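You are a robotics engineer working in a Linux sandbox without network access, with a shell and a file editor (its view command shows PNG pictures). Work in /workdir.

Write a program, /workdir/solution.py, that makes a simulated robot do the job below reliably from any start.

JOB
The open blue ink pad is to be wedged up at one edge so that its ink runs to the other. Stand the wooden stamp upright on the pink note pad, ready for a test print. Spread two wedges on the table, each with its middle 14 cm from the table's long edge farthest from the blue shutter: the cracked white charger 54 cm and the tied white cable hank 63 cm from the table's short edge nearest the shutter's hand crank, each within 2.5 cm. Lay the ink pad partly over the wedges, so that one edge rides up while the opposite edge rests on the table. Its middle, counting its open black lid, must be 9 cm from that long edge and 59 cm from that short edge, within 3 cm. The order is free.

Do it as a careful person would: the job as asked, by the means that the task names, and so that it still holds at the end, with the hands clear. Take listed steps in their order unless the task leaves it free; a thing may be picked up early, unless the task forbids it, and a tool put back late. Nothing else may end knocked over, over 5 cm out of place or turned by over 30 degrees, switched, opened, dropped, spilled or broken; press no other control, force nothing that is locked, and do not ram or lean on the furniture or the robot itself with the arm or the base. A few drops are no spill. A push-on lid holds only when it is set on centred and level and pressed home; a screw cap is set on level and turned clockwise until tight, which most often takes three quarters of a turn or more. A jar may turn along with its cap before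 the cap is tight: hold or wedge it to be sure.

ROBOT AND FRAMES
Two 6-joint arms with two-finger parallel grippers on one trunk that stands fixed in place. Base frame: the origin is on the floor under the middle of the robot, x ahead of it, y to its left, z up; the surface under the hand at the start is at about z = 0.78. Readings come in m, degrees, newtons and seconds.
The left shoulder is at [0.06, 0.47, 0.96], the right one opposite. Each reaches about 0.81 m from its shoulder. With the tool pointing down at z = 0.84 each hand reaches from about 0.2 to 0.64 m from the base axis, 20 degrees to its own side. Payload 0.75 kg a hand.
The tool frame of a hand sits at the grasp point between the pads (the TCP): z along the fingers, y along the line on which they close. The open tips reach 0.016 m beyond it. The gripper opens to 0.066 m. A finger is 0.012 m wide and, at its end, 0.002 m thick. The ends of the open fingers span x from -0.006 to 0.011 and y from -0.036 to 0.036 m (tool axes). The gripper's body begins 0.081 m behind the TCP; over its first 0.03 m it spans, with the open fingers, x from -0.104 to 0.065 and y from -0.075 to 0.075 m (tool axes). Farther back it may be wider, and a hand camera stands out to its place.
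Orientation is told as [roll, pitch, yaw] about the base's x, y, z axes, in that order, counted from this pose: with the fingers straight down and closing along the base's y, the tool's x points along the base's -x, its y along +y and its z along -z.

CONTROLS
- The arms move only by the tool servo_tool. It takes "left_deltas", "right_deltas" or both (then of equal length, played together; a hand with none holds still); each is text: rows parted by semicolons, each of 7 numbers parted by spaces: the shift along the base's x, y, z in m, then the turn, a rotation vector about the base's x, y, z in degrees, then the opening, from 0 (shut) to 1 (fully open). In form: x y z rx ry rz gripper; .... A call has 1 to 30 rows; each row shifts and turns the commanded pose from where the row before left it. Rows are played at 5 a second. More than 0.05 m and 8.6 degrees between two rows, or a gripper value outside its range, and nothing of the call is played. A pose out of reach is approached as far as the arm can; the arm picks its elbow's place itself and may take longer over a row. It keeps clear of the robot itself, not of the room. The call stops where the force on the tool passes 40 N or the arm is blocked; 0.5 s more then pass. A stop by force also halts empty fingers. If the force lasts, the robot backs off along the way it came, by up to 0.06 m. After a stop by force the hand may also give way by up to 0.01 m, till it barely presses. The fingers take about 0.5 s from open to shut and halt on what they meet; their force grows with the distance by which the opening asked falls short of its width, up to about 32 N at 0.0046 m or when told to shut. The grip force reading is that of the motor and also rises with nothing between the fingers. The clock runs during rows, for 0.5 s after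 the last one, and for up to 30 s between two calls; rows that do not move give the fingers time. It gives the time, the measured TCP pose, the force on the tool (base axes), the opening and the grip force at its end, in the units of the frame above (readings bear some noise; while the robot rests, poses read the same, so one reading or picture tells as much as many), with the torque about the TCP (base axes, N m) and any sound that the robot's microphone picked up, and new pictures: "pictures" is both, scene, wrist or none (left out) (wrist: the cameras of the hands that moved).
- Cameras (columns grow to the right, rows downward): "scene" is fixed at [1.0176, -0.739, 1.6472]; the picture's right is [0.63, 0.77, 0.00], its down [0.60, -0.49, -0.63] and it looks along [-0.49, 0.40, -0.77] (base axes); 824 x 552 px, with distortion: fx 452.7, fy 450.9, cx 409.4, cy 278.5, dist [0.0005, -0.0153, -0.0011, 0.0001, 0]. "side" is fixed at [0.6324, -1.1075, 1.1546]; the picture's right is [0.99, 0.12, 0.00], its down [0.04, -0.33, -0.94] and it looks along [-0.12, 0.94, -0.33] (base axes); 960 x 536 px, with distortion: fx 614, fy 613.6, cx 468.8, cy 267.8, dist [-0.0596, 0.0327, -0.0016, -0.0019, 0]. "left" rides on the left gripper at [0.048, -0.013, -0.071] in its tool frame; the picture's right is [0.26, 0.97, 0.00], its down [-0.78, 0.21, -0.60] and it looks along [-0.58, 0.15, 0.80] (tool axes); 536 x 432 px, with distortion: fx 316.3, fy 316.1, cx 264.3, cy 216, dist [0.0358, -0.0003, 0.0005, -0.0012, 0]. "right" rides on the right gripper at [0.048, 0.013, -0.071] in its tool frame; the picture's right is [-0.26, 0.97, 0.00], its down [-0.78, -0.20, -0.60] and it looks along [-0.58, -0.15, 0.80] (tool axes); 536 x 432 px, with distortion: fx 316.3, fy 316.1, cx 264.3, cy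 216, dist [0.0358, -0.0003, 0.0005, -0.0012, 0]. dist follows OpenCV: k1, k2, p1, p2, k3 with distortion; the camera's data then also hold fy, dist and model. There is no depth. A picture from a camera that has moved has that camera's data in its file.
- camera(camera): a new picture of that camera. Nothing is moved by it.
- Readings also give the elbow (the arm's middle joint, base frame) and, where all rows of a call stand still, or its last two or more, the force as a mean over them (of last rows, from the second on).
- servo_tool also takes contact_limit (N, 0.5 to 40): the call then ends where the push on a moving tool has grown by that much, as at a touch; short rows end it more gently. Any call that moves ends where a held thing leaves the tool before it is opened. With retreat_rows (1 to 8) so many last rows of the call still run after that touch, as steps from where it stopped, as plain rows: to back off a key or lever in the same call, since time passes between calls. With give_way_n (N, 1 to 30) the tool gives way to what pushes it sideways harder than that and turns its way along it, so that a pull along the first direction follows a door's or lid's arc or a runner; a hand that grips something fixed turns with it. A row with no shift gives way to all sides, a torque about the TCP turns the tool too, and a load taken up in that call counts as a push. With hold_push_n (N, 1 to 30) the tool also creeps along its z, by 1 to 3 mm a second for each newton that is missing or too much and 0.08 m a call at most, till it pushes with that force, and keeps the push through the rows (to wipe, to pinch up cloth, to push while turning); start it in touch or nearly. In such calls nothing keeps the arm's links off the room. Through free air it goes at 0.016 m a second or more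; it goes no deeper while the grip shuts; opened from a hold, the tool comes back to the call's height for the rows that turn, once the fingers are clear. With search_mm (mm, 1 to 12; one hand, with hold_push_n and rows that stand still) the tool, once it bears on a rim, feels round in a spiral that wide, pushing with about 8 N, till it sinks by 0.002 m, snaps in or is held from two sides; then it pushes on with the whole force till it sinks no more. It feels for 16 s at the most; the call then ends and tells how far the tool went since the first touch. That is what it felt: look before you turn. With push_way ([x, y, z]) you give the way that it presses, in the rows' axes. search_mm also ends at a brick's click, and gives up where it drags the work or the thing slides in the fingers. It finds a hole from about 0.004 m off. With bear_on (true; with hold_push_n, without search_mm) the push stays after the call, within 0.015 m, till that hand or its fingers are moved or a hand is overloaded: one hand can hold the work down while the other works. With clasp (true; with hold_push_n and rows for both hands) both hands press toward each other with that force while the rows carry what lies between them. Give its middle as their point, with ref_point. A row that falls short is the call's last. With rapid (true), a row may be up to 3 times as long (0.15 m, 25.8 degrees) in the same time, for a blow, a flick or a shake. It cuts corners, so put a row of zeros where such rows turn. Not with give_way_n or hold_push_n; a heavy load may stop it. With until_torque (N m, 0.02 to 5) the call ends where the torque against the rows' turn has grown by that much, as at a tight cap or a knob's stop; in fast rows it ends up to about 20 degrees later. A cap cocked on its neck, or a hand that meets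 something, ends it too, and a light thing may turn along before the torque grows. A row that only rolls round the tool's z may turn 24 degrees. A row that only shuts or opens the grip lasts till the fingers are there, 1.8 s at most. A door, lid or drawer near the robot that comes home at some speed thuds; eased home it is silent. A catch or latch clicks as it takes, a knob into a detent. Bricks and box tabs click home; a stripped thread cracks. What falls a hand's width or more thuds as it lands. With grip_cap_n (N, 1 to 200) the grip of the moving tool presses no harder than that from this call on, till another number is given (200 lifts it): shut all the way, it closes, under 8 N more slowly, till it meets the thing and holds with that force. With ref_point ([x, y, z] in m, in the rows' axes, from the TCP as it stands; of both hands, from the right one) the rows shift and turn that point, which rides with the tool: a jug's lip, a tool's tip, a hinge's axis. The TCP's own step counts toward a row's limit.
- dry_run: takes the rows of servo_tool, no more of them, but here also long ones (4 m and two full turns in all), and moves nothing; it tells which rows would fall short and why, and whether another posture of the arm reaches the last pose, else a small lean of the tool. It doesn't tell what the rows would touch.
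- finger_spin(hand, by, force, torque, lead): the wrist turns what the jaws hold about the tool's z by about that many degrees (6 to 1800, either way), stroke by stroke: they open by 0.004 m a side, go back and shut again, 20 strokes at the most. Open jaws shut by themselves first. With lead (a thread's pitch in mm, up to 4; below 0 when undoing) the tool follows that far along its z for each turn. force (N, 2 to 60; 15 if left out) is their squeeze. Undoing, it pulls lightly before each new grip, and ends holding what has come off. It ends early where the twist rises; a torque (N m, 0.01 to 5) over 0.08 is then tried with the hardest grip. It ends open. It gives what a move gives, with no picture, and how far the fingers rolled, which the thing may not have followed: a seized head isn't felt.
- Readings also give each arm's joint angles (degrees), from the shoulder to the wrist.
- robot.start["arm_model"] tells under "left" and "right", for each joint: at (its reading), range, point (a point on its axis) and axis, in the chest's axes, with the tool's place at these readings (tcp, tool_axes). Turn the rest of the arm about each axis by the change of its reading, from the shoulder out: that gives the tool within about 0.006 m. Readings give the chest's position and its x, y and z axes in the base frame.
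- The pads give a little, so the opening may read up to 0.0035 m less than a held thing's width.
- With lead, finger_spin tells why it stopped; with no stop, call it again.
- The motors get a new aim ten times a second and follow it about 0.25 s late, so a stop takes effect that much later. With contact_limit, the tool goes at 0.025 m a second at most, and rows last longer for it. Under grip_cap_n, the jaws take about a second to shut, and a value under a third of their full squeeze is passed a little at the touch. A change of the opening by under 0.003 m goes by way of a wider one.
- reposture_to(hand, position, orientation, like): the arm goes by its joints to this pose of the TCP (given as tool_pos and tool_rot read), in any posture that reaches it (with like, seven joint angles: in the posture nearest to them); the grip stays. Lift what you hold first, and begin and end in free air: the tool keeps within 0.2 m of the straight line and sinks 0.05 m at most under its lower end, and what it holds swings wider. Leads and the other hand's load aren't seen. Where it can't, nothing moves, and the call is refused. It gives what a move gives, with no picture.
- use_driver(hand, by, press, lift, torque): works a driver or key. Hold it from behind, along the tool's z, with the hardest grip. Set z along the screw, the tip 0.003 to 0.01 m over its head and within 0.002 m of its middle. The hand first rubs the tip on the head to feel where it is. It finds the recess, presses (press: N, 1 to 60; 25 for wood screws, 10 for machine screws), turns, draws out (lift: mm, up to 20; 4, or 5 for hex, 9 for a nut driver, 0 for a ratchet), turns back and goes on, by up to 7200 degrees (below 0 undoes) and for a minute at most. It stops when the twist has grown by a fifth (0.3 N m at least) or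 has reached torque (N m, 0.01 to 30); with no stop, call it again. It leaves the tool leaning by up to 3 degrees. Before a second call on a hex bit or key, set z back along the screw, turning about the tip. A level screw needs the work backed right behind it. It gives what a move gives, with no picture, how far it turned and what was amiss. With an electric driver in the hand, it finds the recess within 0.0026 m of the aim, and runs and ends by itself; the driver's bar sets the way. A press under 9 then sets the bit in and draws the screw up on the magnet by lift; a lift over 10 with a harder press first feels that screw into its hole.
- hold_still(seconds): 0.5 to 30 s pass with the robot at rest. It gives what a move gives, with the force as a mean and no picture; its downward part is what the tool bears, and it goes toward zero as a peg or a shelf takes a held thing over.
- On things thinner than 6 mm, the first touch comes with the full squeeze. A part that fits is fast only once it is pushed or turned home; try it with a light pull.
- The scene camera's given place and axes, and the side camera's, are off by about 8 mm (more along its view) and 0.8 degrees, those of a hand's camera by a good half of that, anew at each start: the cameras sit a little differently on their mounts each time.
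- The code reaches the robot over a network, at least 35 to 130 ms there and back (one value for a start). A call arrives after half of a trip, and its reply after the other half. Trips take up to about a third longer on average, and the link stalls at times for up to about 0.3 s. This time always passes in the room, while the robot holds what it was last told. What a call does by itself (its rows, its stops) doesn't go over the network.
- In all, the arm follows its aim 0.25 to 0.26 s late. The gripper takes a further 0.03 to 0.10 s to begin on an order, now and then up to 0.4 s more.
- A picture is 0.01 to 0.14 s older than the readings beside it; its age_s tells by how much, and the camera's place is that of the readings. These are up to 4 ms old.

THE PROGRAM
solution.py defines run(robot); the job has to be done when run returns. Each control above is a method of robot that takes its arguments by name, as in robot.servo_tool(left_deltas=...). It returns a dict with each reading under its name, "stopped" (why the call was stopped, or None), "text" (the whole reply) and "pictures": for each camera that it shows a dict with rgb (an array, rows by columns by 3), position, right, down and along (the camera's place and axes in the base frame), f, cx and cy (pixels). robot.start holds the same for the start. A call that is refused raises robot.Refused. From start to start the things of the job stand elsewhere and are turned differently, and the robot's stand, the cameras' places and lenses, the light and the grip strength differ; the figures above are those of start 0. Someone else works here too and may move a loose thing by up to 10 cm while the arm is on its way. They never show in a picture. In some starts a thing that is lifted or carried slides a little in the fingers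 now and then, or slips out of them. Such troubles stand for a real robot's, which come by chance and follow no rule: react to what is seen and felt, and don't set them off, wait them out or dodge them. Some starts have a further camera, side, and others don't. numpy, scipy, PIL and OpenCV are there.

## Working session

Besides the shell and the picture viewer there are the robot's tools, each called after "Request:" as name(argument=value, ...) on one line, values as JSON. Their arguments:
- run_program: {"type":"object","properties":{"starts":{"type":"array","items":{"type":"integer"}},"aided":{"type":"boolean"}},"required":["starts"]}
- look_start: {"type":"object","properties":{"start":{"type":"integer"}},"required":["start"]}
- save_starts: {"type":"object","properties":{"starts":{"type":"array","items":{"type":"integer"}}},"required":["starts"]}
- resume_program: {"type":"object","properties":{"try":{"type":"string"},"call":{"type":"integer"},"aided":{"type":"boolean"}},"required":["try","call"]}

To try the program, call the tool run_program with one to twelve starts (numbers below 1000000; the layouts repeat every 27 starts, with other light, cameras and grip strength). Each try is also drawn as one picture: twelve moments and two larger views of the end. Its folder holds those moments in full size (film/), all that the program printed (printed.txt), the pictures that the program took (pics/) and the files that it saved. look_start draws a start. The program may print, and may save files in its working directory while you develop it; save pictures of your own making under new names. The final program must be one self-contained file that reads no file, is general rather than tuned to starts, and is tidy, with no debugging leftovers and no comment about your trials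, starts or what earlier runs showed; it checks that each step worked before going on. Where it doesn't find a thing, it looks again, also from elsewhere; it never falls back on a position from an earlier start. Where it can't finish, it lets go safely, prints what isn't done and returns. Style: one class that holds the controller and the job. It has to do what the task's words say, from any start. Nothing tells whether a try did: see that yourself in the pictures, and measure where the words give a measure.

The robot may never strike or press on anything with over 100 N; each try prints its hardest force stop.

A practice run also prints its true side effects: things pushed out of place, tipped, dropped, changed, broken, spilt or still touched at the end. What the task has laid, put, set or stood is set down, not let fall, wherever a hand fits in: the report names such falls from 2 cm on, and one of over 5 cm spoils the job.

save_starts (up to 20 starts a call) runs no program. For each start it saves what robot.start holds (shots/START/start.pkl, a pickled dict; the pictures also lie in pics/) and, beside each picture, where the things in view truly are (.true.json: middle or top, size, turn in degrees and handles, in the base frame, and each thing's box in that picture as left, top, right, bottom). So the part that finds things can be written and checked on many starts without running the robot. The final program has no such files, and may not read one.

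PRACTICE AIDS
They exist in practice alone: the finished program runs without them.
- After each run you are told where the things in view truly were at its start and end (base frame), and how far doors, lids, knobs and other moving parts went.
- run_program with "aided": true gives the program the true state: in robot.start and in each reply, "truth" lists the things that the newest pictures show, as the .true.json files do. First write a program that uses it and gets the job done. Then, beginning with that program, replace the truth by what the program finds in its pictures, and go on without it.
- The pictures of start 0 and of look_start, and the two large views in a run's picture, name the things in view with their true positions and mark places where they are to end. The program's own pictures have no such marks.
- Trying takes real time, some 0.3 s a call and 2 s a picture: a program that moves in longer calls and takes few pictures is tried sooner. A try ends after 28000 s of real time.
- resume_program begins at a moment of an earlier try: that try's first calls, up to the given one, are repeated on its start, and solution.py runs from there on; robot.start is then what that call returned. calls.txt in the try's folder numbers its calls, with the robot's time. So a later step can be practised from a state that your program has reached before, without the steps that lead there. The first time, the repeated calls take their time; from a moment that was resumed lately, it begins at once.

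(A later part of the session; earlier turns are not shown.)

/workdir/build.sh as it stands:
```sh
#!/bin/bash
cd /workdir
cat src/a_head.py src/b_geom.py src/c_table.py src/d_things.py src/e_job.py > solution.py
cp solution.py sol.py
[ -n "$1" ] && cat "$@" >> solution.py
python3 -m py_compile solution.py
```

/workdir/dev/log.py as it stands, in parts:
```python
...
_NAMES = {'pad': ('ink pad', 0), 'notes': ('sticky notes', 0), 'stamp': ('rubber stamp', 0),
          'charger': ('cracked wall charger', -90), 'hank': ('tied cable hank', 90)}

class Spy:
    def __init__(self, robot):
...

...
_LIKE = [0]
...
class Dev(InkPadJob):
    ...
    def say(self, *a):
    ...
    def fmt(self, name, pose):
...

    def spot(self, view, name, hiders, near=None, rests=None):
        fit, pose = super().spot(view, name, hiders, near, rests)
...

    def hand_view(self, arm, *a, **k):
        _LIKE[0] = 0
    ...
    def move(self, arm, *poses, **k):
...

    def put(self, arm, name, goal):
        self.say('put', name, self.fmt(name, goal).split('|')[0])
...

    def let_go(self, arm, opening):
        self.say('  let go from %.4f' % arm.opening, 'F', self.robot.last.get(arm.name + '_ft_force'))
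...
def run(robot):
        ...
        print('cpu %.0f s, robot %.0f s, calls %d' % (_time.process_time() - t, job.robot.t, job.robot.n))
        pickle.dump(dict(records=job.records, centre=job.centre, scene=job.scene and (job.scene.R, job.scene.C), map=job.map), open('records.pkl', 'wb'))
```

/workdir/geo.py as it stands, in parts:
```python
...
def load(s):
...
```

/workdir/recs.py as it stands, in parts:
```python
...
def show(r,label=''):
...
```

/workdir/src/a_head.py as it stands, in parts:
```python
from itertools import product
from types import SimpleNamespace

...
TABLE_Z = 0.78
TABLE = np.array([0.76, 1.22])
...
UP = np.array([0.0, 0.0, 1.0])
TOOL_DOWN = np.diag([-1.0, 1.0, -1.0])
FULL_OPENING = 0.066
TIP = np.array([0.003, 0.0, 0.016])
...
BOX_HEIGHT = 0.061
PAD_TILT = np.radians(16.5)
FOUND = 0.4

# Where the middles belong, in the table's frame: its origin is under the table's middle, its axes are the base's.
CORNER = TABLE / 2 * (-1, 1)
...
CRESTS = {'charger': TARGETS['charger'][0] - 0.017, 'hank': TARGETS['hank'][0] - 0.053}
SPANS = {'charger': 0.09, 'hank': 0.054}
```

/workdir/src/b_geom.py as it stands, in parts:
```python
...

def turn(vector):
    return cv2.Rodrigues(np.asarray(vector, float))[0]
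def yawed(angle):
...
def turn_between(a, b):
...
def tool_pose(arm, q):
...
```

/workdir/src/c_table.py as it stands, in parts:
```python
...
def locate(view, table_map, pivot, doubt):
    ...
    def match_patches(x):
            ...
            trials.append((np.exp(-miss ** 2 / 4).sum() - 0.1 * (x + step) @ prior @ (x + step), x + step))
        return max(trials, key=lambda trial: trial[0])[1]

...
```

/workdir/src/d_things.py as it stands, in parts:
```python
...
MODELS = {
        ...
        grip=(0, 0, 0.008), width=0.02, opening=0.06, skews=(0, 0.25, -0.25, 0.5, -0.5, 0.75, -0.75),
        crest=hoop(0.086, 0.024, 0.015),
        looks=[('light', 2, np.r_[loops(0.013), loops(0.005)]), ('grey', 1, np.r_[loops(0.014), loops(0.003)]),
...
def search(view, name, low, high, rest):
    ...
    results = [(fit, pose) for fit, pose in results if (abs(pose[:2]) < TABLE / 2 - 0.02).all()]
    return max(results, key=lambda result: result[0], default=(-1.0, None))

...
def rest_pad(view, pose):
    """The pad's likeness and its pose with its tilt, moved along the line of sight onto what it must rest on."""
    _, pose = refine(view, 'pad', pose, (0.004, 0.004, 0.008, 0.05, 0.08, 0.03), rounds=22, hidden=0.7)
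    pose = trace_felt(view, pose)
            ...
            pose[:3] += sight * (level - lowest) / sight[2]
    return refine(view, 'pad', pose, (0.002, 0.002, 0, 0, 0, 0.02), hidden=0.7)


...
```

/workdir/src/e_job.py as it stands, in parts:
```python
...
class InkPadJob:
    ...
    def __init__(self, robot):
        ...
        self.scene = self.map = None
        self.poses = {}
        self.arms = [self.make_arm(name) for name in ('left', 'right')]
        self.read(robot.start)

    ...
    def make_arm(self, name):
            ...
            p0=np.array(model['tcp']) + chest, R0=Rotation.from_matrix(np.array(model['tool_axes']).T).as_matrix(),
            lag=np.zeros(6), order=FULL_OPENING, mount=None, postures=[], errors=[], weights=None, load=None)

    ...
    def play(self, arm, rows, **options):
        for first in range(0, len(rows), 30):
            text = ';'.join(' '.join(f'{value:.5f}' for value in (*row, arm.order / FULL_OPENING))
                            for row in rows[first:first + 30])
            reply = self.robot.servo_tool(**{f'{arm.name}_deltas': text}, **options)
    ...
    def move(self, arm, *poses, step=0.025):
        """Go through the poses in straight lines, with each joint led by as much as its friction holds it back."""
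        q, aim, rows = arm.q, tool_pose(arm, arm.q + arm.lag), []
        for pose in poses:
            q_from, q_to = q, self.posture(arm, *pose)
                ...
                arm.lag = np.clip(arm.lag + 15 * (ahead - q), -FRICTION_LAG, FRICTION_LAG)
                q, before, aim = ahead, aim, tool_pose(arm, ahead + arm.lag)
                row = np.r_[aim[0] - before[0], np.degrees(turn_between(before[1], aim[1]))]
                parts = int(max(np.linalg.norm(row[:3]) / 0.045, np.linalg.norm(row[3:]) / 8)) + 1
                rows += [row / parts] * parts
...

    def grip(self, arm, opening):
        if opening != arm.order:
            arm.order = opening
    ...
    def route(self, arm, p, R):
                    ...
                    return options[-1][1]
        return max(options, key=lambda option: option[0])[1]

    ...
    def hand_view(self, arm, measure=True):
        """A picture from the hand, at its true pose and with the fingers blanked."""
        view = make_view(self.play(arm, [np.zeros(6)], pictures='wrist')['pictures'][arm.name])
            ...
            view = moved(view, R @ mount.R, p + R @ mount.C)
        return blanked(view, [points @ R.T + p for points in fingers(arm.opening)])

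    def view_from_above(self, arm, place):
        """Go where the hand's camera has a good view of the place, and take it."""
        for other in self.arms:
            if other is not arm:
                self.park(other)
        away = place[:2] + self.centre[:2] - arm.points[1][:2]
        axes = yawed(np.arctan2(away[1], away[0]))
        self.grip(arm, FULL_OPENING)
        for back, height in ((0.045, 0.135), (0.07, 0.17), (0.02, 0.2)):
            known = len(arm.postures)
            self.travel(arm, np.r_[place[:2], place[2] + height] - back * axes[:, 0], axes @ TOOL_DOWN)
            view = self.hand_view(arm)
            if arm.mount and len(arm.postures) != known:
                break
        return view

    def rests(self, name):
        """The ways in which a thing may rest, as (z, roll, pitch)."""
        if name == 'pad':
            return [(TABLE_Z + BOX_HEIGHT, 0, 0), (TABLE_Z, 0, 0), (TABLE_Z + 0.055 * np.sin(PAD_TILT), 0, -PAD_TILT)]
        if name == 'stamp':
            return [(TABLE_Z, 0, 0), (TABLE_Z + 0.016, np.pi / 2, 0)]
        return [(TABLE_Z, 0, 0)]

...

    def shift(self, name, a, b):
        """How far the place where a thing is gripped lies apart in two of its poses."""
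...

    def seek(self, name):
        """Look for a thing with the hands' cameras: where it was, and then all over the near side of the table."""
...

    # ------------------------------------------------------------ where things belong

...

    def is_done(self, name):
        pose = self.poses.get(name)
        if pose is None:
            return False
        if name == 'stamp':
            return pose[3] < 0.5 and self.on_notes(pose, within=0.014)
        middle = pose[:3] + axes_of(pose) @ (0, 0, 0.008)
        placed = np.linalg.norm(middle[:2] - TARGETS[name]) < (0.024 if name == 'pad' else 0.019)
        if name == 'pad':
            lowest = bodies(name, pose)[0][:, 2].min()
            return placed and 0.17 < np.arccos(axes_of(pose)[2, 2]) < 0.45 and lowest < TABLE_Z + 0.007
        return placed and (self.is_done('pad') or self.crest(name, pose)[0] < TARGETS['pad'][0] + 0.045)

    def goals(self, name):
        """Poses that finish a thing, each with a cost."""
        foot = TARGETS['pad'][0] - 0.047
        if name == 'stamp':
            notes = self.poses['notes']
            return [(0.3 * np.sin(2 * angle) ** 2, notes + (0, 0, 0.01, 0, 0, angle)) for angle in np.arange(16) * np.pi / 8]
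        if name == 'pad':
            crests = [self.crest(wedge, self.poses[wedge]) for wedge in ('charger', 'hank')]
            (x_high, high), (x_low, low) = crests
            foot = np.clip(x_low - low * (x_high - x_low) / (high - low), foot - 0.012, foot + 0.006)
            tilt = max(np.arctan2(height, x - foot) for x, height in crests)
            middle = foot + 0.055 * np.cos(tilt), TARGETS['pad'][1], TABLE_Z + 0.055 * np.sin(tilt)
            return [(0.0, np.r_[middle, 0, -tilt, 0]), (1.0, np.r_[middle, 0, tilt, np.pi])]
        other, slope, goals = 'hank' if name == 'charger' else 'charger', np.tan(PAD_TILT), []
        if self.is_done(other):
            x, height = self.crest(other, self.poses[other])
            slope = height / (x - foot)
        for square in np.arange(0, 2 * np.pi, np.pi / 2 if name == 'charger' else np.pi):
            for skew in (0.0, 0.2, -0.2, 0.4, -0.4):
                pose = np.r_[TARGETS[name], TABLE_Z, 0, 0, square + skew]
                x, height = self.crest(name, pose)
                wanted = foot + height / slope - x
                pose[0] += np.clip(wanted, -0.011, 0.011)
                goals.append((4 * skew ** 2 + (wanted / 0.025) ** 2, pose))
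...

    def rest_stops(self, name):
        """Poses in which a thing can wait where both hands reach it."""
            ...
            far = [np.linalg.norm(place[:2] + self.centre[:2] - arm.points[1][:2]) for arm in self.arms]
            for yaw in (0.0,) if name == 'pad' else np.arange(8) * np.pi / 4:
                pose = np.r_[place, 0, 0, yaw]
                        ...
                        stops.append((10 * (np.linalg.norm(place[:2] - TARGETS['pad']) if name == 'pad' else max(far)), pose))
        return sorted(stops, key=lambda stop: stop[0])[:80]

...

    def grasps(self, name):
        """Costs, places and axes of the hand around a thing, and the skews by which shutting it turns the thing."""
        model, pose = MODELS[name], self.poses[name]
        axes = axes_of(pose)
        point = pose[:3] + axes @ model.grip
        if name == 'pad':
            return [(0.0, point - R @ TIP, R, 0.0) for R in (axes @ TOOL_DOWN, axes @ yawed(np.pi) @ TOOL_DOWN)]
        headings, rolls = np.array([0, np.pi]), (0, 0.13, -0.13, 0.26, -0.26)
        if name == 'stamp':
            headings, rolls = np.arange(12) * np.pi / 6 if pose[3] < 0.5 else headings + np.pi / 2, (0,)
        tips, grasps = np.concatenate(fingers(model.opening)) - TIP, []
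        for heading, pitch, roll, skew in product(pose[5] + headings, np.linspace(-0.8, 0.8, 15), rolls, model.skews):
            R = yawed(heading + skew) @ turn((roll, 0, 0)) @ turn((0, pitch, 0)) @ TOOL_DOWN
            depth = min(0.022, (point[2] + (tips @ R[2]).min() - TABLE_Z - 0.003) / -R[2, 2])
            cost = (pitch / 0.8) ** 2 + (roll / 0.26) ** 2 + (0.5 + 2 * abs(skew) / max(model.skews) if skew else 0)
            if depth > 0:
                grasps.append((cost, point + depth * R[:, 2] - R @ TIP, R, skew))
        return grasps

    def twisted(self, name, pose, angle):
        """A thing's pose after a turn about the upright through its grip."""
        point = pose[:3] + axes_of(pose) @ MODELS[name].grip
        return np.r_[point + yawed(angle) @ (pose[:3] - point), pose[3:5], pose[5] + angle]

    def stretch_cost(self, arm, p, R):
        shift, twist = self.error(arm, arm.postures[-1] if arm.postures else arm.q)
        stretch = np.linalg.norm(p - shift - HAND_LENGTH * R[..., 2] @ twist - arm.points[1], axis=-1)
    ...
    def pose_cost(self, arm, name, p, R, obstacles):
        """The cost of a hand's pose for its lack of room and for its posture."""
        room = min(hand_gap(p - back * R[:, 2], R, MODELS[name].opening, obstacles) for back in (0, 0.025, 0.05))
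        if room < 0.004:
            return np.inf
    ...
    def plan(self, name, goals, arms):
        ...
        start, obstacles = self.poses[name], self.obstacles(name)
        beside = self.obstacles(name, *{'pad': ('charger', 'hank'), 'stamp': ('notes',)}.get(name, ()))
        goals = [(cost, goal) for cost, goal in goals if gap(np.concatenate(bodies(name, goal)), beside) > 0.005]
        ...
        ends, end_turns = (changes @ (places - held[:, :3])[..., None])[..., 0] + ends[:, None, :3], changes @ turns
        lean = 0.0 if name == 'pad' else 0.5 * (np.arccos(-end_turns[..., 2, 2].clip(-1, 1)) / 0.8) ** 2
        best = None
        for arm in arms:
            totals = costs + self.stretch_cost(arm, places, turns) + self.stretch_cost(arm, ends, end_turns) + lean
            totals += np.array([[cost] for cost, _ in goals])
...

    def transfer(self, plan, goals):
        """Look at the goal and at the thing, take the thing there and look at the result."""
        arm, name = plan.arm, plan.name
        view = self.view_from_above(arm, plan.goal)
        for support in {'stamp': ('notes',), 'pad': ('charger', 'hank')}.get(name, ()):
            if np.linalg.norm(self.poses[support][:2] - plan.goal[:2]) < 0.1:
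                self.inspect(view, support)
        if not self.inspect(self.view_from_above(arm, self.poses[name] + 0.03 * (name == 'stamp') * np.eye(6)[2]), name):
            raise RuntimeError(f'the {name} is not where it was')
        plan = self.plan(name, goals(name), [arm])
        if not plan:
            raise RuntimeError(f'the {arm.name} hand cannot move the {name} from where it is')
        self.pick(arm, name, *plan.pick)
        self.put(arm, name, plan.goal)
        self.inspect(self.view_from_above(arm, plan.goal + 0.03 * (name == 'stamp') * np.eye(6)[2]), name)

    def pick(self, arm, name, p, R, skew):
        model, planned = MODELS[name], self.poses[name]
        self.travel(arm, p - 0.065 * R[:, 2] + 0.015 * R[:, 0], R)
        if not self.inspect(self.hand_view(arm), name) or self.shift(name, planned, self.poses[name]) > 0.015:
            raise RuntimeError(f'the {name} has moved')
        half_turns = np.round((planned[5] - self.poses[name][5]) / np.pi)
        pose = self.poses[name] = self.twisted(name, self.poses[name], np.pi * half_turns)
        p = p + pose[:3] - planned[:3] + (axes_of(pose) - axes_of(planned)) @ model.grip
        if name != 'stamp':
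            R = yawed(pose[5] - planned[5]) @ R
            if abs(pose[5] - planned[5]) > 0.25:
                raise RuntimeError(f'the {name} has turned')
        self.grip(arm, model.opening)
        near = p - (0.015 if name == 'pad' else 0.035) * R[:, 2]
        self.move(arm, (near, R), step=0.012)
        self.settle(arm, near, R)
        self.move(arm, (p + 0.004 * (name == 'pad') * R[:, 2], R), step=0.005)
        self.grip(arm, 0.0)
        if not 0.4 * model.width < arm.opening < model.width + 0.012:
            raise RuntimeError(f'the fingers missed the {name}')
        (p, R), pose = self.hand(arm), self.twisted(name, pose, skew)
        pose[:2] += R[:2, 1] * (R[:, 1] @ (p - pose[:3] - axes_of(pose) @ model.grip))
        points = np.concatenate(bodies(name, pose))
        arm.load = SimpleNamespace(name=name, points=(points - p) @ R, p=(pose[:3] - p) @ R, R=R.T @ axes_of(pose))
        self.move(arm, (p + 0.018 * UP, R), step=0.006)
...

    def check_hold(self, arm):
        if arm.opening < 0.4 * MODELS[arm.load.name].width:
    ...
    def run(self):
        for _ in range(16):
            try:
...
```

```bash
cd /workdir && python3 - <<'EOF'
def sub(path, a, b, n=1):
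    s=open(path).read()
    assert s.count(a)==n, (path, a[:60], s.count(a))
    open(path,'w').write(s.replace(a,b))
def between(path, a, b, new):
    s=open(path).read()
    i=s.index(a); j=s.index(b,i) if b else len(s)
    open(path,'w').write(s[:i]+new+s[j:])
D='src/d_things.py'; E='src/e_job.py'
sub(D,'''"""The pad's likeness and its pose with its tilt, moved along the line of sight onto what it must rest on."""''',
      '''"""The pad's pose with its tilt, moved along the line of sight onto what it must rest on."""''')
sub(D,'''    return refine(view, 'pad', pose, (0.002, 0.002, 0, 0, 0, 0.02), hidden=0.7)
''','''    return refine(view, 'pad', pose, (0.002, 0.002, 0, 0, 0, 0.02), hidden=UNSEEN)[1]
''')
sub(D,'rounds=22, hidden=0.7','rounds=22, hidden=UNSEEN')
sub(D,'crest=hoop(0.086, 0.024, 0.015)','crest=hoop(0.088, 0.026, 0.016)')
sub('src/a_head.py','FOUND = 0.4\n','FOUND = 0.4\nUNSEEN = 0.6\n')
sub('src/a_head.py','from itertools import product\n','from collections import Counter\nfrom itertools import product\n')
sub('src/a_head.py',"SPANS = {'charger': 0.09, 'hank': 0.054}\n","SPANS = {'charger': 0.09, 'hank': 0.054}\nSUPPORTS = {'pad': ('charger', 'hank'), 'stamp': ('notes',), 'charger': (), 'hank': ()}\n")

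sub(E,'''        self.poses = {}
''','''        self.poses = {}
        self.tries = Counter()
''')
sub(E,"lag=np.zeros(6), order=FULL_OPENING,","lag=np.zeros(6), aim=None, order=FULL_OPENING,")
sub(E,'''        q, aim, rows = arm.q, tool_pose(arm, arm.q + arm.lag), []
''','''        q, arm.aim, rows = arm.q, tool_pose(arm, arm.q + arm.lag), []
''')
sub(E,'''                q, before, aim = ahead, aim, tool_pose(arm, ahead + arm.lag)
                row = np.r_[aim[0] - before[0], np.degrees(turn_between(before[1], aim[1]))]
''','''                q, before, arm.aim = ahead, arm.aim, tool_pose(arm, ahead + arm.lag)
                row = np.r_[arm.aim[0] - before[0], np.degrees(turn_between(before[1], arm.aim[1]))]
''')
sub(E,'''    def grip(self, arm, opening):
''','''    def touch_down(self, arm, p, R):
        """Go slowly to a pose just beyond a touch, and take the push off again."""
        self.move(arm, (p, R), step=0.004)
        arm.lag = np.zeros(6)
        self.play(arm, [np.r_[arm.p - arm.aim[0], np.degrees(turn_between(arm.aim[1], arm.R))], np.zeros(6)])

    def grip(self, arm, opening):
''')
sub(E,'''"""A picture from the hand, at its true pose and with the fingers blanked."""''','''"""A picture from the hand, at its true pose and with the fingers and their load blanked."""''')
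sub(E,'''        return blanked(view, [points @ R.T + p for points in fingers(arm.opening)])
''','''        hiders = fingers(arm.opening) + ([arm.load.points] if arm.load else [])
        return blanked(view, [points @ R.T + p for points in hiders])
''')
between(E,'    def view_from_above','    def rests','''    def view_from_above(self, arm, place):
        """Go where the hand's camera has a good view of the place, and take it."""
        for other in self.arms:
            if other is not arm:
                self.park(other)
        away = place[:2] + self.centre[:2] - arm.points[1][:2]
        axes = yawed(np.arctan2(away[1], away[0]))
        self.grip(arm, FULL_OPENING)
        for back, height in ((0.045, 0.13), (0.07, 0.17), (0.02, 0.2)):
            known = len(arm.postures)
            offset = -max(back, np.linalg.norm(away) - 0.53), -0.018 * np.sign(arm.points[1][1]), height
            self.travel(arm, place[:3] + axes @ offset, axes @ TOOL_DOWN)
            view = self.hand_view(arm)
            if arm.mount and len(arm.postures) != known:
                break
        return view

    def look_at(self, arm, name):
        """Update a thing's pose from above; tells whether it was there."""
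        pose = self.poses[name]
        return self.inspect(self.view_from_above(arm, pose[:3] + axes_of(pose) @ MODELS[name].looks[0][2].mean(0)), name)

''')
between(E,'    def spot(','    def shift(','''    def spot(self, view, name, hiders, near=None, rests=None, trust=0.0):
        """A thing's pose in a view, or None. It is sought near a pose or all over the table.

        Where its known pose is borne out or hidden, that is tried too and favoured by trust.
        """
        view = blanked(view, [body for other in hiders if other in self.poses and other not in (name, 'notes')
                              and (name, other) != ('pad', 'box') for body in bodies(other, self.poses[other])])
        low, high = (-TABLE / 2, TABLE / 2) if near is None else (near[:2] - 0.14, near[:2] + 0.14)
        fit, pose = max((search(view, name, low, high, rest) for rest in rests or self.rests(name)), key=first)
        if fit > 0 and name == 'pad' and not rests:
            pose = rest_pad(view, pose)
        if fit > 0 and name == 'stamp' and pose[3] < 0.5 and self.on_notes(pose):
            _, pose = refine(view, name, pose + (0, 0, 0.01, 0, 0, 0), (0.006, 0.006, 0, 0, 0, 0.1))
        options = [(FOUND, None)]
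        if fit > 0 and likeness(view, name, pose[None])[0] > FOUND:
            options.append((likeness(view, name, pose[None], hidden=UNSEEN)[0], pose))
        if name in self.poses:
            fit, pose = refine(view, name, self.poses[name], hidden=UNSEEN)
            options.append((fit + trust, pose))
        return max(options, key=first)[1]

    def note(self, name, pose):
        if pose is None:
            self.poses.pop(name, None)
            return
        self.poses[name] = pose
        if name == 'pad' and pose[2] > TABLE_Z + 0.75 * BOX_HEIGHT:
            self.poses['box'] = np.r_[pose[:2], TABLE_Z, 0, 0, pose[5]]

    def inspect(self, view, name, trust=0.0):
        """Update a thing's pose from a hand's view, or forget it; tells whether it was there."""
        known = self.poses[name]
        self.note(name, self.spot(view, name, self.poses, known, [known[2:5]] if trust else None, trust))
        return name in self.poses

    def survey(self):
        """Check all poses with the scene camera, and have the hands look for what has moved or doesn't show."""
        for arm in self.arms:
            self.park(arm)
        view, fresh, hiders, doubts = self.scene_view(), not self.poses, ['box'], {}
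        for name in ('stack', 'pad', 'sheet', 'notes', 'stamp', 'charger', 'hank'):
            known, movable = self.poses.get(name), name not in ('stack', 'sheet')
            if known is None or movable:
                pose = self.spot(view, name, hiders, rests=self.rests(name)[:1] if name == 'pad' else None, trust=0.1)
                if not movable or (fresh and pose is not None):
                    self.note(name, pose)
                elif known is None or pose is None or self.shift(name, known, pose) > 0.012:
                    doubts[name] = [hint for hint in (known, pose) if hint is not None]
            hiders.append(name)
        for name, hints in doubts.items():
            self.seek(name, hints)

''')
between(E,'    def seek(','    # ------------------------------------------------------------ where things belong','''    def seek(self, name, hints):
        """Look for a thing with the hands' cameras: at the hinted poses, then all over the near side of the table."""
        for hint in hints:
            self.poses[name] = hint
            if self.look_at(self.nearest_arm(hint), name):
                return
        for y, x in product((-0.4, -0.2, 0.0, 0.2, 0.4), (-0.28, -0.1)):
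            place = np.array([x, y, TABLE_Z + 0.1])
            arm = self.nearest_arm(place)
            self.note(name, self.spot(self.view_from_above(arm, place), name, self.poses))
            if name in self.poses and self.look_at(arm, name):
                return

''')
between(E,'    def is_done(','    def rest_stops(','''    def is_done(self, name):
        if any(needed not in self.poses for needed in (name, *SUPPORTS[name])):
            return False
        pose, slack = self.poses[name], 0.002 * self.tries[name]
        if name == 'stamp':
            return pose[3] < 0.5 and self.on_notes(pose, within=0.014)
        axes = axes_of(pose)
        miss = np.linalg.norm((pose[:3] + axes @ (0, 0, 0.008))[:2] - TARGETS[name])
        if name == 'pad':
            square = abs(pose[0] - self.goals(name)[0][1][0]) < 0.007 + slack and abs(axes[1, 0]) < 0.2
            tilted = -0.45 < axes[0, 2] < -0.17 and abs(axes[1, 2]) < 0.15
            return miss < 0.022 and square and tilted and bodies(name, pose)[0][:, 2].min() < TABLE_Z + 0.005
        return miss < 0.02 and (abs(self.crest(name, pose)[0] - CRESTS[name]) < 0.004 + slack or self.is_done('pad'))

    def goals(self, name):
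        """Poses that finish a thing, each with a cost."""
        if name == 'stamp':
            angles = np.arange(16) * np.pi / 8
            return [(0.3 * np.sin(2 * angle) ** 2, self.poses['notes'] + (0, 0, 0.01, 0, 0, angle)) for angle in angles]
        if name == 'pad':
            crests = {wedge: self.crest(wedge, self.poses[wedge]) for wedge in SPANS}
            foot = np.mean([x - SPANS[wedge] for wedge, (x, _) in crests.items()])
            tilt = max(np.arctan2(height, x - foot) for x, height in crests.values())
            middle = foot + 0.055 * np.cos(tilt), TARGETS['pad'][1], TABLE_Z + 0.055 * np.sin(tilt)
            return [(0.0, np.r_[middle, 0, -tilt, 0]), (1.0, np.r_[middle, 0, tilt, np.pi])]
        # The pad tips onto both wedges when they bear it far apart, so the charger lies a little outward.
        charger, goals = name == 'charger', []
        for square, skew in product(np.arange(0, 6, np.pi / 2 if charger else np.pi), (0, 0.2, -0.2, 0.4, -0.4)):
            pose = np.r_[TARGETS[name] + (0, 0.005 * charger), TABLE_Z, 0, 0, square + skew]
            ahead = CRESTS[name] - self.crest(name, pose)[0]
            inward = max(0.0, np.sin(pose[5]) if charger else -8 * skew)
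            if abs(ahead) < 0.013:
                goals.append((4 * skew ** 2 + (ahead / 0.025) ** 2 + 0.3 * inward, pose + (ahead, 0, 0, 0, 0, 0)))
        return goals

''')
sub(E,"for yaw in (0.0,) if name == 'pad' else","for yaw in (0.0, np.pi) if name == 'pad' else")
between(E,'    def grasps(','    def twisted(','''    def grasps(self, name):
        """Costs, places and axes of the hand around a thing, and the skews by which shutting it turns the thing."""
        model, pose = MODELS[name], self.poses[name]
        axes, grasps = axes_of(pose), []
        if name == 'pad':
            for (cost, point, heading), flip in product(model.lid_walls, (0, np.pi)):
                R = axes @ yawed(heading + flip) @ TOOL_DOWN
                grasps.append((cost, pose[:3] + axes @ point - R @ TIP, R, 0.0))
            return grasps
        sides, rolls = [(0.0, 0.0, 0.003)], (0, 0.13, -0.13, 0.26, -0.26)
        if name == 'charger':
            sides.append((1.5, np.pi / 2, 0.013))
        if name == 'stamp':
            sides = [(0.0, heading, 0.003) for heading in (np.arange(6) * np.pi / 6 if pose[3] < 0.5 else [np.pi / 2])]
            rolls = (0,)
        point, tips = pose[:3] + axes @ model.grip, np.concatenate(fingers(model.opening)) - TIP
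        for (cost, heading, floor), flip, pitch, roll, skew in product(sides, (0, np.pi), np.linspace(-0.8, 0.8, 15),
                                                                       rolls, model.skews):
            R = yawed(pose[5] + heading + flip + skew) @ turn((roll, 0, 0)) @ turn((0, pitch, 0)) @ TOOL_DOWN
            depth = min(0.022, (point[2] + (tips @ R[2]).min() - TABLE_Z - floor) / -R[2, 2])
            cost += (pitch / 0.8) ** 2 + (roll / 0.26) ** 2 + (0.5 + 2 * abs(skew) / max(model.skews) if skew else 0)
            if depth > 0 or (heading and depth > -0.006):
                grasps.append((cost, point + depth * R[:, 2] - R @ TIP, R, skew))
        return grasps

''')
sub(E,'''        room = min(hand_gap(p - back * R[:, 2], R, MODELS[name].opening, obstacles) for back in (0, 0.025, 0.05))
''','''        backs = (0.012 if name == 'pad' else 0.0, 0.025, 0.05)
        room = min(hand_gap(p - back * R[:, 2], R, MODELS[name].opening, obstacles) for back in backs)
''')
sub(E,'''self.obstacles(name, *{'pad': ('charger', 'hank'), 'stamp': ('notes',)}.get(name, ()))''','''self.obstacles(name, *SUPPORTS[name])''')
sub(E,'''        lean = 0.0 if name == 'pad' else 0.5 * (np.arccos(-end_turns[..., 2, 2].clip(-1, 1)) / 0.8) ** 2
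''','''        awkward = 0.5 * (np.arccos(-end_turns[..., 2, 2].clip(-1, 1)) / 0.8) ** 2
        if name == 'pad':
            awkward += 60 * (ends[..., 2].max() - ends[..., 2])
''')
sub(E,"self.stretch_cost(arm, ends, end_turns) + lean","self.stretch_cost(arm, ends, end_turns) + awkward")
between(E,'    def transfer(','    def check_hold(','''    def transfer(self, plan, goals):
        """Look at the goal and at the thing, take the thing there and look at the result."""
        arm, name = plan.arm, plan.name
        self.tries[name] += 1
        view = self.view_from_above(arm, plan.goal)
        for support in SUPPORTS[name] if goals == self.goals else ():
            if not self.inspect(view, support, trust=0.02):
                raise RuntimeError(f'the {support} is not where it was')
        if not self.look_at(arm, name):
            raise RuntimeError(f'the {name} is not where it was')
        plan = self.plan(name, goals(name), [arm])
        if not plan:
            raise RuntimeError(f'the {arm.name} hand cannot move the {name} from where it is')
        self.pick(arm, name, *plan.pick)
        self.put(arm, name, self.carry(arm, name, plan.goal))
        self.look_at(arm, name)

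    def pick(self, arm, name, p, R, skew):
        model, planned = MODELS[name], self.poses[name]
        self.travel(arm, p - 0.065 * R[:, 2] + 0.015 * R[:, 0], R)
        if not self.inspect(self.hand_view(arm), name, trust=min(0.1 * self.tries[name], 0.4)):
            raise RuntimeError(f'the {name} is not where it was')
        pose = self.poses[name]
        change = axes_of(pose) @ axes_of(planned).T
        if self.shift(name, planned, pose) > 0.012 or np.linalg.norm(turn_between(np.eye(3), change)) > 0.25:
            raise RuntimeError(f'the {name} has moved')
        p, R = pose[:3] + change @ (p - planned[:3]), change @ R
        self.grip(arm, model.opening)
        near = p - (0.02 if name == 'pad' else 0.035) * R[:, 2]
        self.move(arm, (near, R), step=0.012)
        self.settle(arm, near, R)
        if name == 'pad':
            self.touch_down(arm, p + 0.004 * R[:, 2], R)
        else:
            self.move(arm, (p, R), step=0.005)
        self.grip(arm, 0.0)
        if not 0.4 * model.width < arm.opening < model.width + 0.012:
            raise RuntimeError(f'the fingers missed the {name}')
        (at, axes), pose = self.hand(arm), self.twisted(name, pose, skew)
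        pose[:2] += axes[:2, 1] * (axes[:, 1] @ (at + axes @ TIP - p - R @ TIP))
        points = np.concatenate(bodies(name, pose))
        arm.load = SimpleNamespace(name=name, points=(points - at) @ axes, p=(pose[:3] - at) @ axes,
                                   R=axes.T @ axes_of(pose))
        self.move(arm, (at + 0.02 * UP, axes), step=0.006)
        self.check_hold(arm)

''')
between(E,'    def put(','    def let_go(','''    def carry(self, arm, name, goal):
        """Bring the load over its goal and return that; where the notes have moved, the goal moves with them."""
        for _ in range(4):
            level = np.r_[goal[:3], goal[3:5] * (name != 'pad'), goal[5]]
            self.travel(arm, *self.holding(arm, level, 0.035 if name == 'pad' else 0.018))
            view = self.hand_view(arm)
            self.check_hold(arm)
            if name != 'stamp' or not self.on_notes(goal):
                break
            found = self.inspect(view, 'notes', trust=0.1)
            if found and self.on_notes(goal, within=0.01):
                break
            obstacles = self.obstacles(name)
            options = [(cost + self.pose_cost(arm, name, *self.holding(arm, pose), obstacles), pose)
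                       for cost, pose in (self.goals(name) if found else ())]
            goal = min(options + [(100, self.poses[name])], key=first)[1]
        return goal

    def put(self, arm, name, goal):
        self.move(arm, self.holding(arm, goal, 0.012), step=0.008)
        self.settle(arm, *self.holding(arm, goal, 0.012))
        self.touch_down(arm, *self.holding(arm, goal, -0.003))
        self.poses[name] = goal.copy()
        self.let_go(arm, 0.012 if name == 'pad' else MODELS[name].opening)

''')
sub(E,"for _ in range(16):","for _ in range(24):")
sub('src/b_geom.py','''def turn(vector):''','''def first(pair):
    return pair[0]


def turn(vector):''')
sub(D,"return max(results, key=lambda result: result[0], default=(-1.0, None))","return max(results, key=first, default=(-1.0, None))")
sub(E,"max(options, key=lambda option: option[0])[1]","max(options, key=first)[1]")
sub(E,"sorted(stops, key=lambda stop: stop[0])","sorted(stops, key=first)")
sub('src/c_table.py',"max(trials, key=lambda trial: trial[0])[1]","max(trials, key=first)[1]")
sub(E,"""        for first in range(0, len(rows), 30):""","""        for start in range(0, len(rows), 30):""")
sub(E,"rows[first:first + 30]","rows[start:start + 30]")

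L='dev/log.py'
between(L,'    def spot(','    def hand_view(','''    def spot(self, view, name, hiders, near=None, rests=None, trust=0.0):
        known = self.poses.get(name)
        pose = super().spot(view, name, hiders, near, rests, trust)
        hand = view.rgb.shape[1] < 700
        if hand or pose is None or (known is not None and self.shift(name, known, pose) > 0.008):
            v = blanked(view, [body for other in hiders if other in self.poses and other not in (name, 'notes') and (name, other) != ('pad', 'box') for body in bodies(other, self.poses[other])])
            at = pose if pose is not None else known
            fits = [likeness(v, name, at[None], hidden=h)[0] for h in (0, UNSEEN)] if at is not None else [0, 0]
            self.say('  spot', 'hand' if hand else 'scene', name, '%.2f/%.2f' % tuple(fits), self.fmt(name, pose), 'loc %.2f' % _LIKE[0] if hand else '')
        return pose

''')
EOF
./build.sh dev/log.py && (python3 t17.py 0 14 > /tmp/a.txt & python3 t17.py 14 27 > /tmp/b.txt; wait; cat /tmp/a.txt /tmp/b.txt | cut -c1-330)
```

```text
0 cha l c0.9 lean13 roll0 sk0 J3 52/81 J6 -145/-32 yaw90 | han r c0.6 lean10 roll7 sk0 J3 49/67 J6 49/64 yaw0 | sta r c0.0 lean0 roll0 sk0 J3 79/138 J6 -16/-8 yaw60 | pad l c0.3 lean0 roll0 sk0 J3 112/97 J6 -57/-17 yaw0 [] 3.6
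1 cha r c1.5 lean27 roll-7 sk0 J3 54/39 J6 76/-45 yaw270 | han l c2.2 lean39 roll0 sk0 J3 50/63 J6 67/89 yaw0 | sta r c0.1 lean13 roll0 sk0 J3 58/107 J6 -16/15 yaw44 | pad l c0.2 lean0 roll0 sk0 J3 62/65 J6 -67/-29 yaw0 [] 2.6
2 cha r c1.5 lean27 roll-7 sk0 J3 73/39 J6 73/-45 yaw270 | han r c1.4 lean33 roll0 sk0 J3 46/73 J6 57/83 yaw0 | sta r c0.1 lean13 roll0 sk0 J3 57/109 J6 2/-24 yaw-73 | pad l c0.2 lean0 roll0 sk0 J3 75/65 J6 -60/-29 yaw0 [] 2.4
3 cha l c3.1 lean33 roll7 sk-13 J3 46/86 J6 -127/-21 yaw270 | han l c0.2 lean0 roll0 sk0 J3 67/87 J6 28/55 yaw0 | sta r c0.0 lean0 roll0 sk0 J3 70/75 J6 -18/10 yaw264 | pad l c0.3 lean0 roll0 sk0 J3 107/108 J6 -86/-18 yaw0 [] 3.4
4 cha r c2.1 lean40 roll-7 sk0 J3 69/44 J6 71/-19 yaw259 | han l c0.2 lean0 roll0 sk0 J3 69/87 J6 41/55 yaw0 | sta r c0.0 lean0 roll0 sk0 J3 105/120 J6 20/-2 yaw258 | pad l c0.3 lean0 roll0 sk0 J3 106/108 J6 -82/-18 yaw0 [] 3.4
5 sta r c0.0 lean0 roll0 sk0 J3 77/60 J6 8/6 yaw-83 | cha l c4.4 lean39 roll0 sk0 J3 44/109 J6 147/80 yaw203 | han r c3.9 lean20 roll0 sk43 J3 52/49 J6 -8/53 yaw11 | pad l c0.3 lean0 roll0 sk0 J3 74/80 J6 -77/-31 yaw0 [] 3.9
6 cha r c1.5 lean27 roll7 sk0 J3 96/51 J6 23/131 yaw90 | han r c0.4 lean7 roll0 sk0 J3 69/50 J6 46/54 yaw0 | sta r c0.0 lean0 roll0 sk0 J3 59/131 J6 7/12 yaw-31 | pad l c0.3 lean0 roll0 sk0 J3 75/66 J6 -60/-29 yaw0 [] 4.0
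7 cha r c1.7 lean27 roll-7 sk0 J3 97/41 J6 66/-38 yaw90 | han l c1.2 lean26 roll0 sk0 J3 44/81 J6 60/82 yaw0 | sta r c0.0 lean0 roll0 sk0 J3 98/72 J6 -11/-4 yaw286 | pad l c0.3 lean0 roll0 sk0 J3 86/90 J6 -70/-24 yaw0 [] 2.6
8 cha r c1.8 lean21 roll-7 sk0 J3 40/51 J6 -63/-53 yaw101 | han l c0.7 lean20 roll0 sk0 J3 55/60 J6 59/71 yaw0 | sta r c0.0 lean0 roll0 sk0 J3 114/125 J6 -7/-5 yaw99 | pad l c0.2 lean0 roll0 sk0 J3 62/76 J6 -62/-23 yaw0 [] 2.5
9 cha r c3.1 lean40 roll7 sk0 J3 70/44 J6 -97/166 yaw247 | sta r c0.0 lean0 roll0 sk0 J3 91/111 J6 -21/14 yaw111 | han l c3.8 lean39 roll0 sk-29 J3 50/80 J6 28/95 yaw0 | pad l c0.2 lean0 roll0 sk0 J3 81/80 J6 -65/-31 yaw0 [] 2.9
10 han r c0.3 lean7 roll0 sk0 J3 60/64 J6 47/59 yaw0 | sta r c0.0 lean0 roll0 sk0 J3 78/116 J6 -9/9 yaw242 | cha r c5.5 lean39 roll0 sk-13 J3 64/53 J6 49/78 yaw281 | pad l c0.2 lean0 roll0 sk0 J3 57/76 J6 -63/-23 yaw0 [] 2.3
11 cha r c1.9 lean27 roll-7 sk0 J3 44/41 J6 18/-38 yaw90 | han l c0.3 lean7 roll0 sk0 J3 54/68 J6 63/58 yaw0 | sta r c0.0 lean0 roll0 sk0 J3 70/122 J6 -6/-18 yaw152 | pad l c0.3 lean0 roll0 sk0 J3 86/90 J6 -70/-24 yaw0 [] 2.6
12 cha r c1.7 lean33 roll0 sk0 J3 71/46 J6 49/132 yaw90 | han r c0.5 lean10 roll7 sk0 J3 56/56 J6 34/59 yaw0 | sta r c0.0 lean0 roll0 sk0 J3 84/125 J6 -16/16 yaw301 | pad l c0.3 lean0 roll0 sk0 J3 98/90 J6 -59/-24 yaw0 [] 2.8
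13 cha r c0.9 lean20 roll0 sk0 J3 74/46 J6 26/-41 yaw90 | han r c3.4 lean39 roll0 sk14 J3 44/84 J6 45/101 yaw0 | sta r c0.0 lean7 roll0 sk0 J3 62/115 J6 11/-30 yaw151 | pad l c0.3 lean0 roll0 sk0 J3 80/76 J6 -65/-23 yaw0 [] 1.8
14 cha r c1.2 lean27 roll-7 sk0 J3 94/47 J6 -94/-32 yaw270 | han r c0.3 lean7 roll0 sk0 J3 90/56 J6 56/66 yaw0 | sta r c0.0 lean0 roll0 sk0 J3 93/121 J6 -22/13 yaw347 | pad l c0.2 lean0 roll0 sk0 J3 84/97 J6 -65/-17 yaw0 [] 3.6
15 cha r c3.2 lean40 roll7 sk0 J3 91/44 J6 85/166 yaw247 | han r c2.8 lean33 roll0 sk-14 J3 52/55 J6 78/79 yaw0 | sta r c0.0 lean0 roll0 sk0 J3 58/124 J6 11/6 yaw288 | pad l c0.2 lean0 roll0 sk0 J3 88/80 J6 -64/-31 yaw0 [] 3.7
16 cha r c1.7 lean33 roll0 sk0 J3 77/46 J6 -25/132 yaw90 | han r c2.2 lean39 roll0 sk0 J3 49/68 J6 72/95 yaw0 | sta r c0.1 lean7 roll0 sk0 J3 64/128 J6 -0/45 yaw187 | pad l c0.3 lean0 roll0 sk0 J3 91/89 J6 -63/-24 yaw0 [] 3.9
17 cha r c2.3 lean33 roll-7 sk0 J3 46/54 J6 -70/-27 yaw79 | han l c0.3 lean7 roll0 sk0 J3 51/68 J6 45/58 yaw0 | sta r c0.3 lean20 roll0 sk0 J3 75/100 J6 27/-47 yaw192 | pad l c0.3 lean0 roll0 sk0 J3 87/89 J6 -71/-24 yaw0 [] 3.9
18 cha r c2.6 lean33 roll0 sk0 J3 56/77 J6 -20/-66 yaw180 | han l c1.3 lean26 roll0 sk0 J3 69/40 J6 62/75 yaw0 | sta r c0.0 lean0 roll0 sk0 J3 74/113 J6 -12/-10 yaw242 | pad l c0.3 lean0 roll0 sk0 J3 82/59 J6 -66/-23 yaw0 [] 2.9
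19 cha r c2.2 lean40 roll-7 sk0 J3 77/44 J6 88/-19 yaw259 | han l c0.8 lean20 roll0 sk0 J3 46/98 J6 53/80 yaw0 | sta r c0.0 lean0 roll0 sk0 J3 87/106 J6 -19/24 yaw111 | pad l c0.3 lean0 roll0 sk0 J3 88/108 J6 -71/-18 yaw0 [] 3.6
20 cha r c2.1 lean33 roll-7 sk0 J3 45/65 J6 24/-72 yaw101 | han r c0.4 lean7 roll0 sk0 J3 80/64 J6 50/59 yaw0 | sta r c0.0 lean0 roll0 sk0 J3 75/114 J6 -7/-2 yaw-13 | pad l c0.3 lean0 roll0 sk0 J3 53/76 J6 -65/-23 yaw0 [] 3.8
21 cha r c3.3 lean40 roll7 sk0 J3 48/44 J6 -71/166 yaw247 | han r c0.8 lean20 roll0 sk0 J3 63/49 J6 54/53 yaw11 | sta r c0.0 lean0 roll0 sk0 J3 83/115 J6 21/3 yaw175 | pad l c0.2 lean0 roll0 sk0 J3 99/80 J6 -62/-31 yaw0 [] 3.5
22 cha r c1.9 lean26 roll0 sk0 J3 73/42 J6 -81/-20 yaw259 | han r c0.5 lean13 roll0 sk0 J3 50/61 J6 55/71 yaw0 | sta r c0.0 lean0 roll0 sk0 J3 83/115 J6 6/-24 yaw90 | pad l c0.2 lean0 roll0 sk0 J3 112/97 J6 -57/-17 yaw0 [] 3.4
23 cha l c1.5 lean21 roll-7 sk0 J3 55/85 J6 139/31 yaw180 | han l c3.5 lean39 roll0 sk-14 J3 45/92 J6 48/109 yaw0 | sta r c0.0 lean0 roll0 sk0 J3 88/126 J6 24/-19 yaw14 | pad l c0.3 lean0 roll0 sk0 J3 100/97 J6 -70/-17 yaw0 [] 1.9
24 cha r c1.8 lean27 roll-7 sk0 J3 97/41 J6 1/-38 yaw90 | han r c2.1 lean39 roll0 sk0 J3 49/68 J6 61/95 yaw0 | sta r c0.0 lean0 roll0 sk0 J3 75/113 J6 0/19 yaw73 | pad l c0.4 lean0 roll0 sk0 J3 49/89 J6 -69/-24 yaw0 [] 2.4
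25 han l c1.0 lean10 roll7 sk0 J3 49/66 J6 -116/-129 yaw0 | sta r c0.0 lean0 roll0 sk0 J3 78/123 J6 2/-18 yaw-56 | cha r c4.2 lean46 roll7 sk0 J3 80/47 J6 118/-54 yaw79 | pad l c0.3 lean0 roll0 sk0 J3 97/80 J6 -62/-31 yaw0 [] 6.4
26 cha l c1.8 lean33 roll-7 sk0 J3 42/103 J6 33/-92 yaw270 | han l c0.2 lean7 roll0 sk0 J3 57/68 J6 40/58 yaw0 | sta r c0.2 lean13 roll0 sk0 J3 59/104 J6 10/17 yaw145 | pad l c0.3 lean0 roll0 sk0 J3 91/90 J6 -78/-24 yaw0 [] 1.3
```

```bash
cd /workdir && python3 - <<'EOF'
s=open('dev/log.py').read()
s=s.replace("""class Spy:""","""_LOG = []
_print = print


def print(*a):
    _LOG.append(' '.join(map(str, a)))


class Spy:""",1)
s=s.replace("""        pickle.dump(""","""        job.score()
        open('log.txt', 'w').write('\\n'.join(_LOG) + '\\n')
        _print('\\n'.join(line[:150] for line in _LOG if line[0] not in '[ ' or 'STOP' in line or 'thud' in line)[-900:])
        pickle.dump(""",1)
s=s.replace("""    def survey(self):""","""    def score(self):
        self.robot.camera(camera='scene')
        T = self.robot.truth
        if 'packing table' not in T:
            return
        at = {k: np.array(T[n]['centre']) - np.r_[T['packing table']['top'][:2], TABLE_Z] for k, (n, _) in _NAMES.items() if n in T}
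        out = ['%s %.0f,%.0f z%.0f t%s y%.0f' % (k, *(1000 * (at[k][:2] - (TARGETS[k] if k in TARGETS else at['notes'][:2]))), 1000 * at[k][2], T[_NAMES[k][0]]['tilt'], T[_NAMES[k][0]]['yaw'] + _NAMES[k][1])
               for k in ('charger', 'hank', 'stamp', 'pad') if k in at]
        print('SCORE', ' | '.join(out))

    def survey(self):""",1)
open('dev/log.py','w').write(s)
EOF
./build.sh dev/log.py
```

```text
(no output)
```

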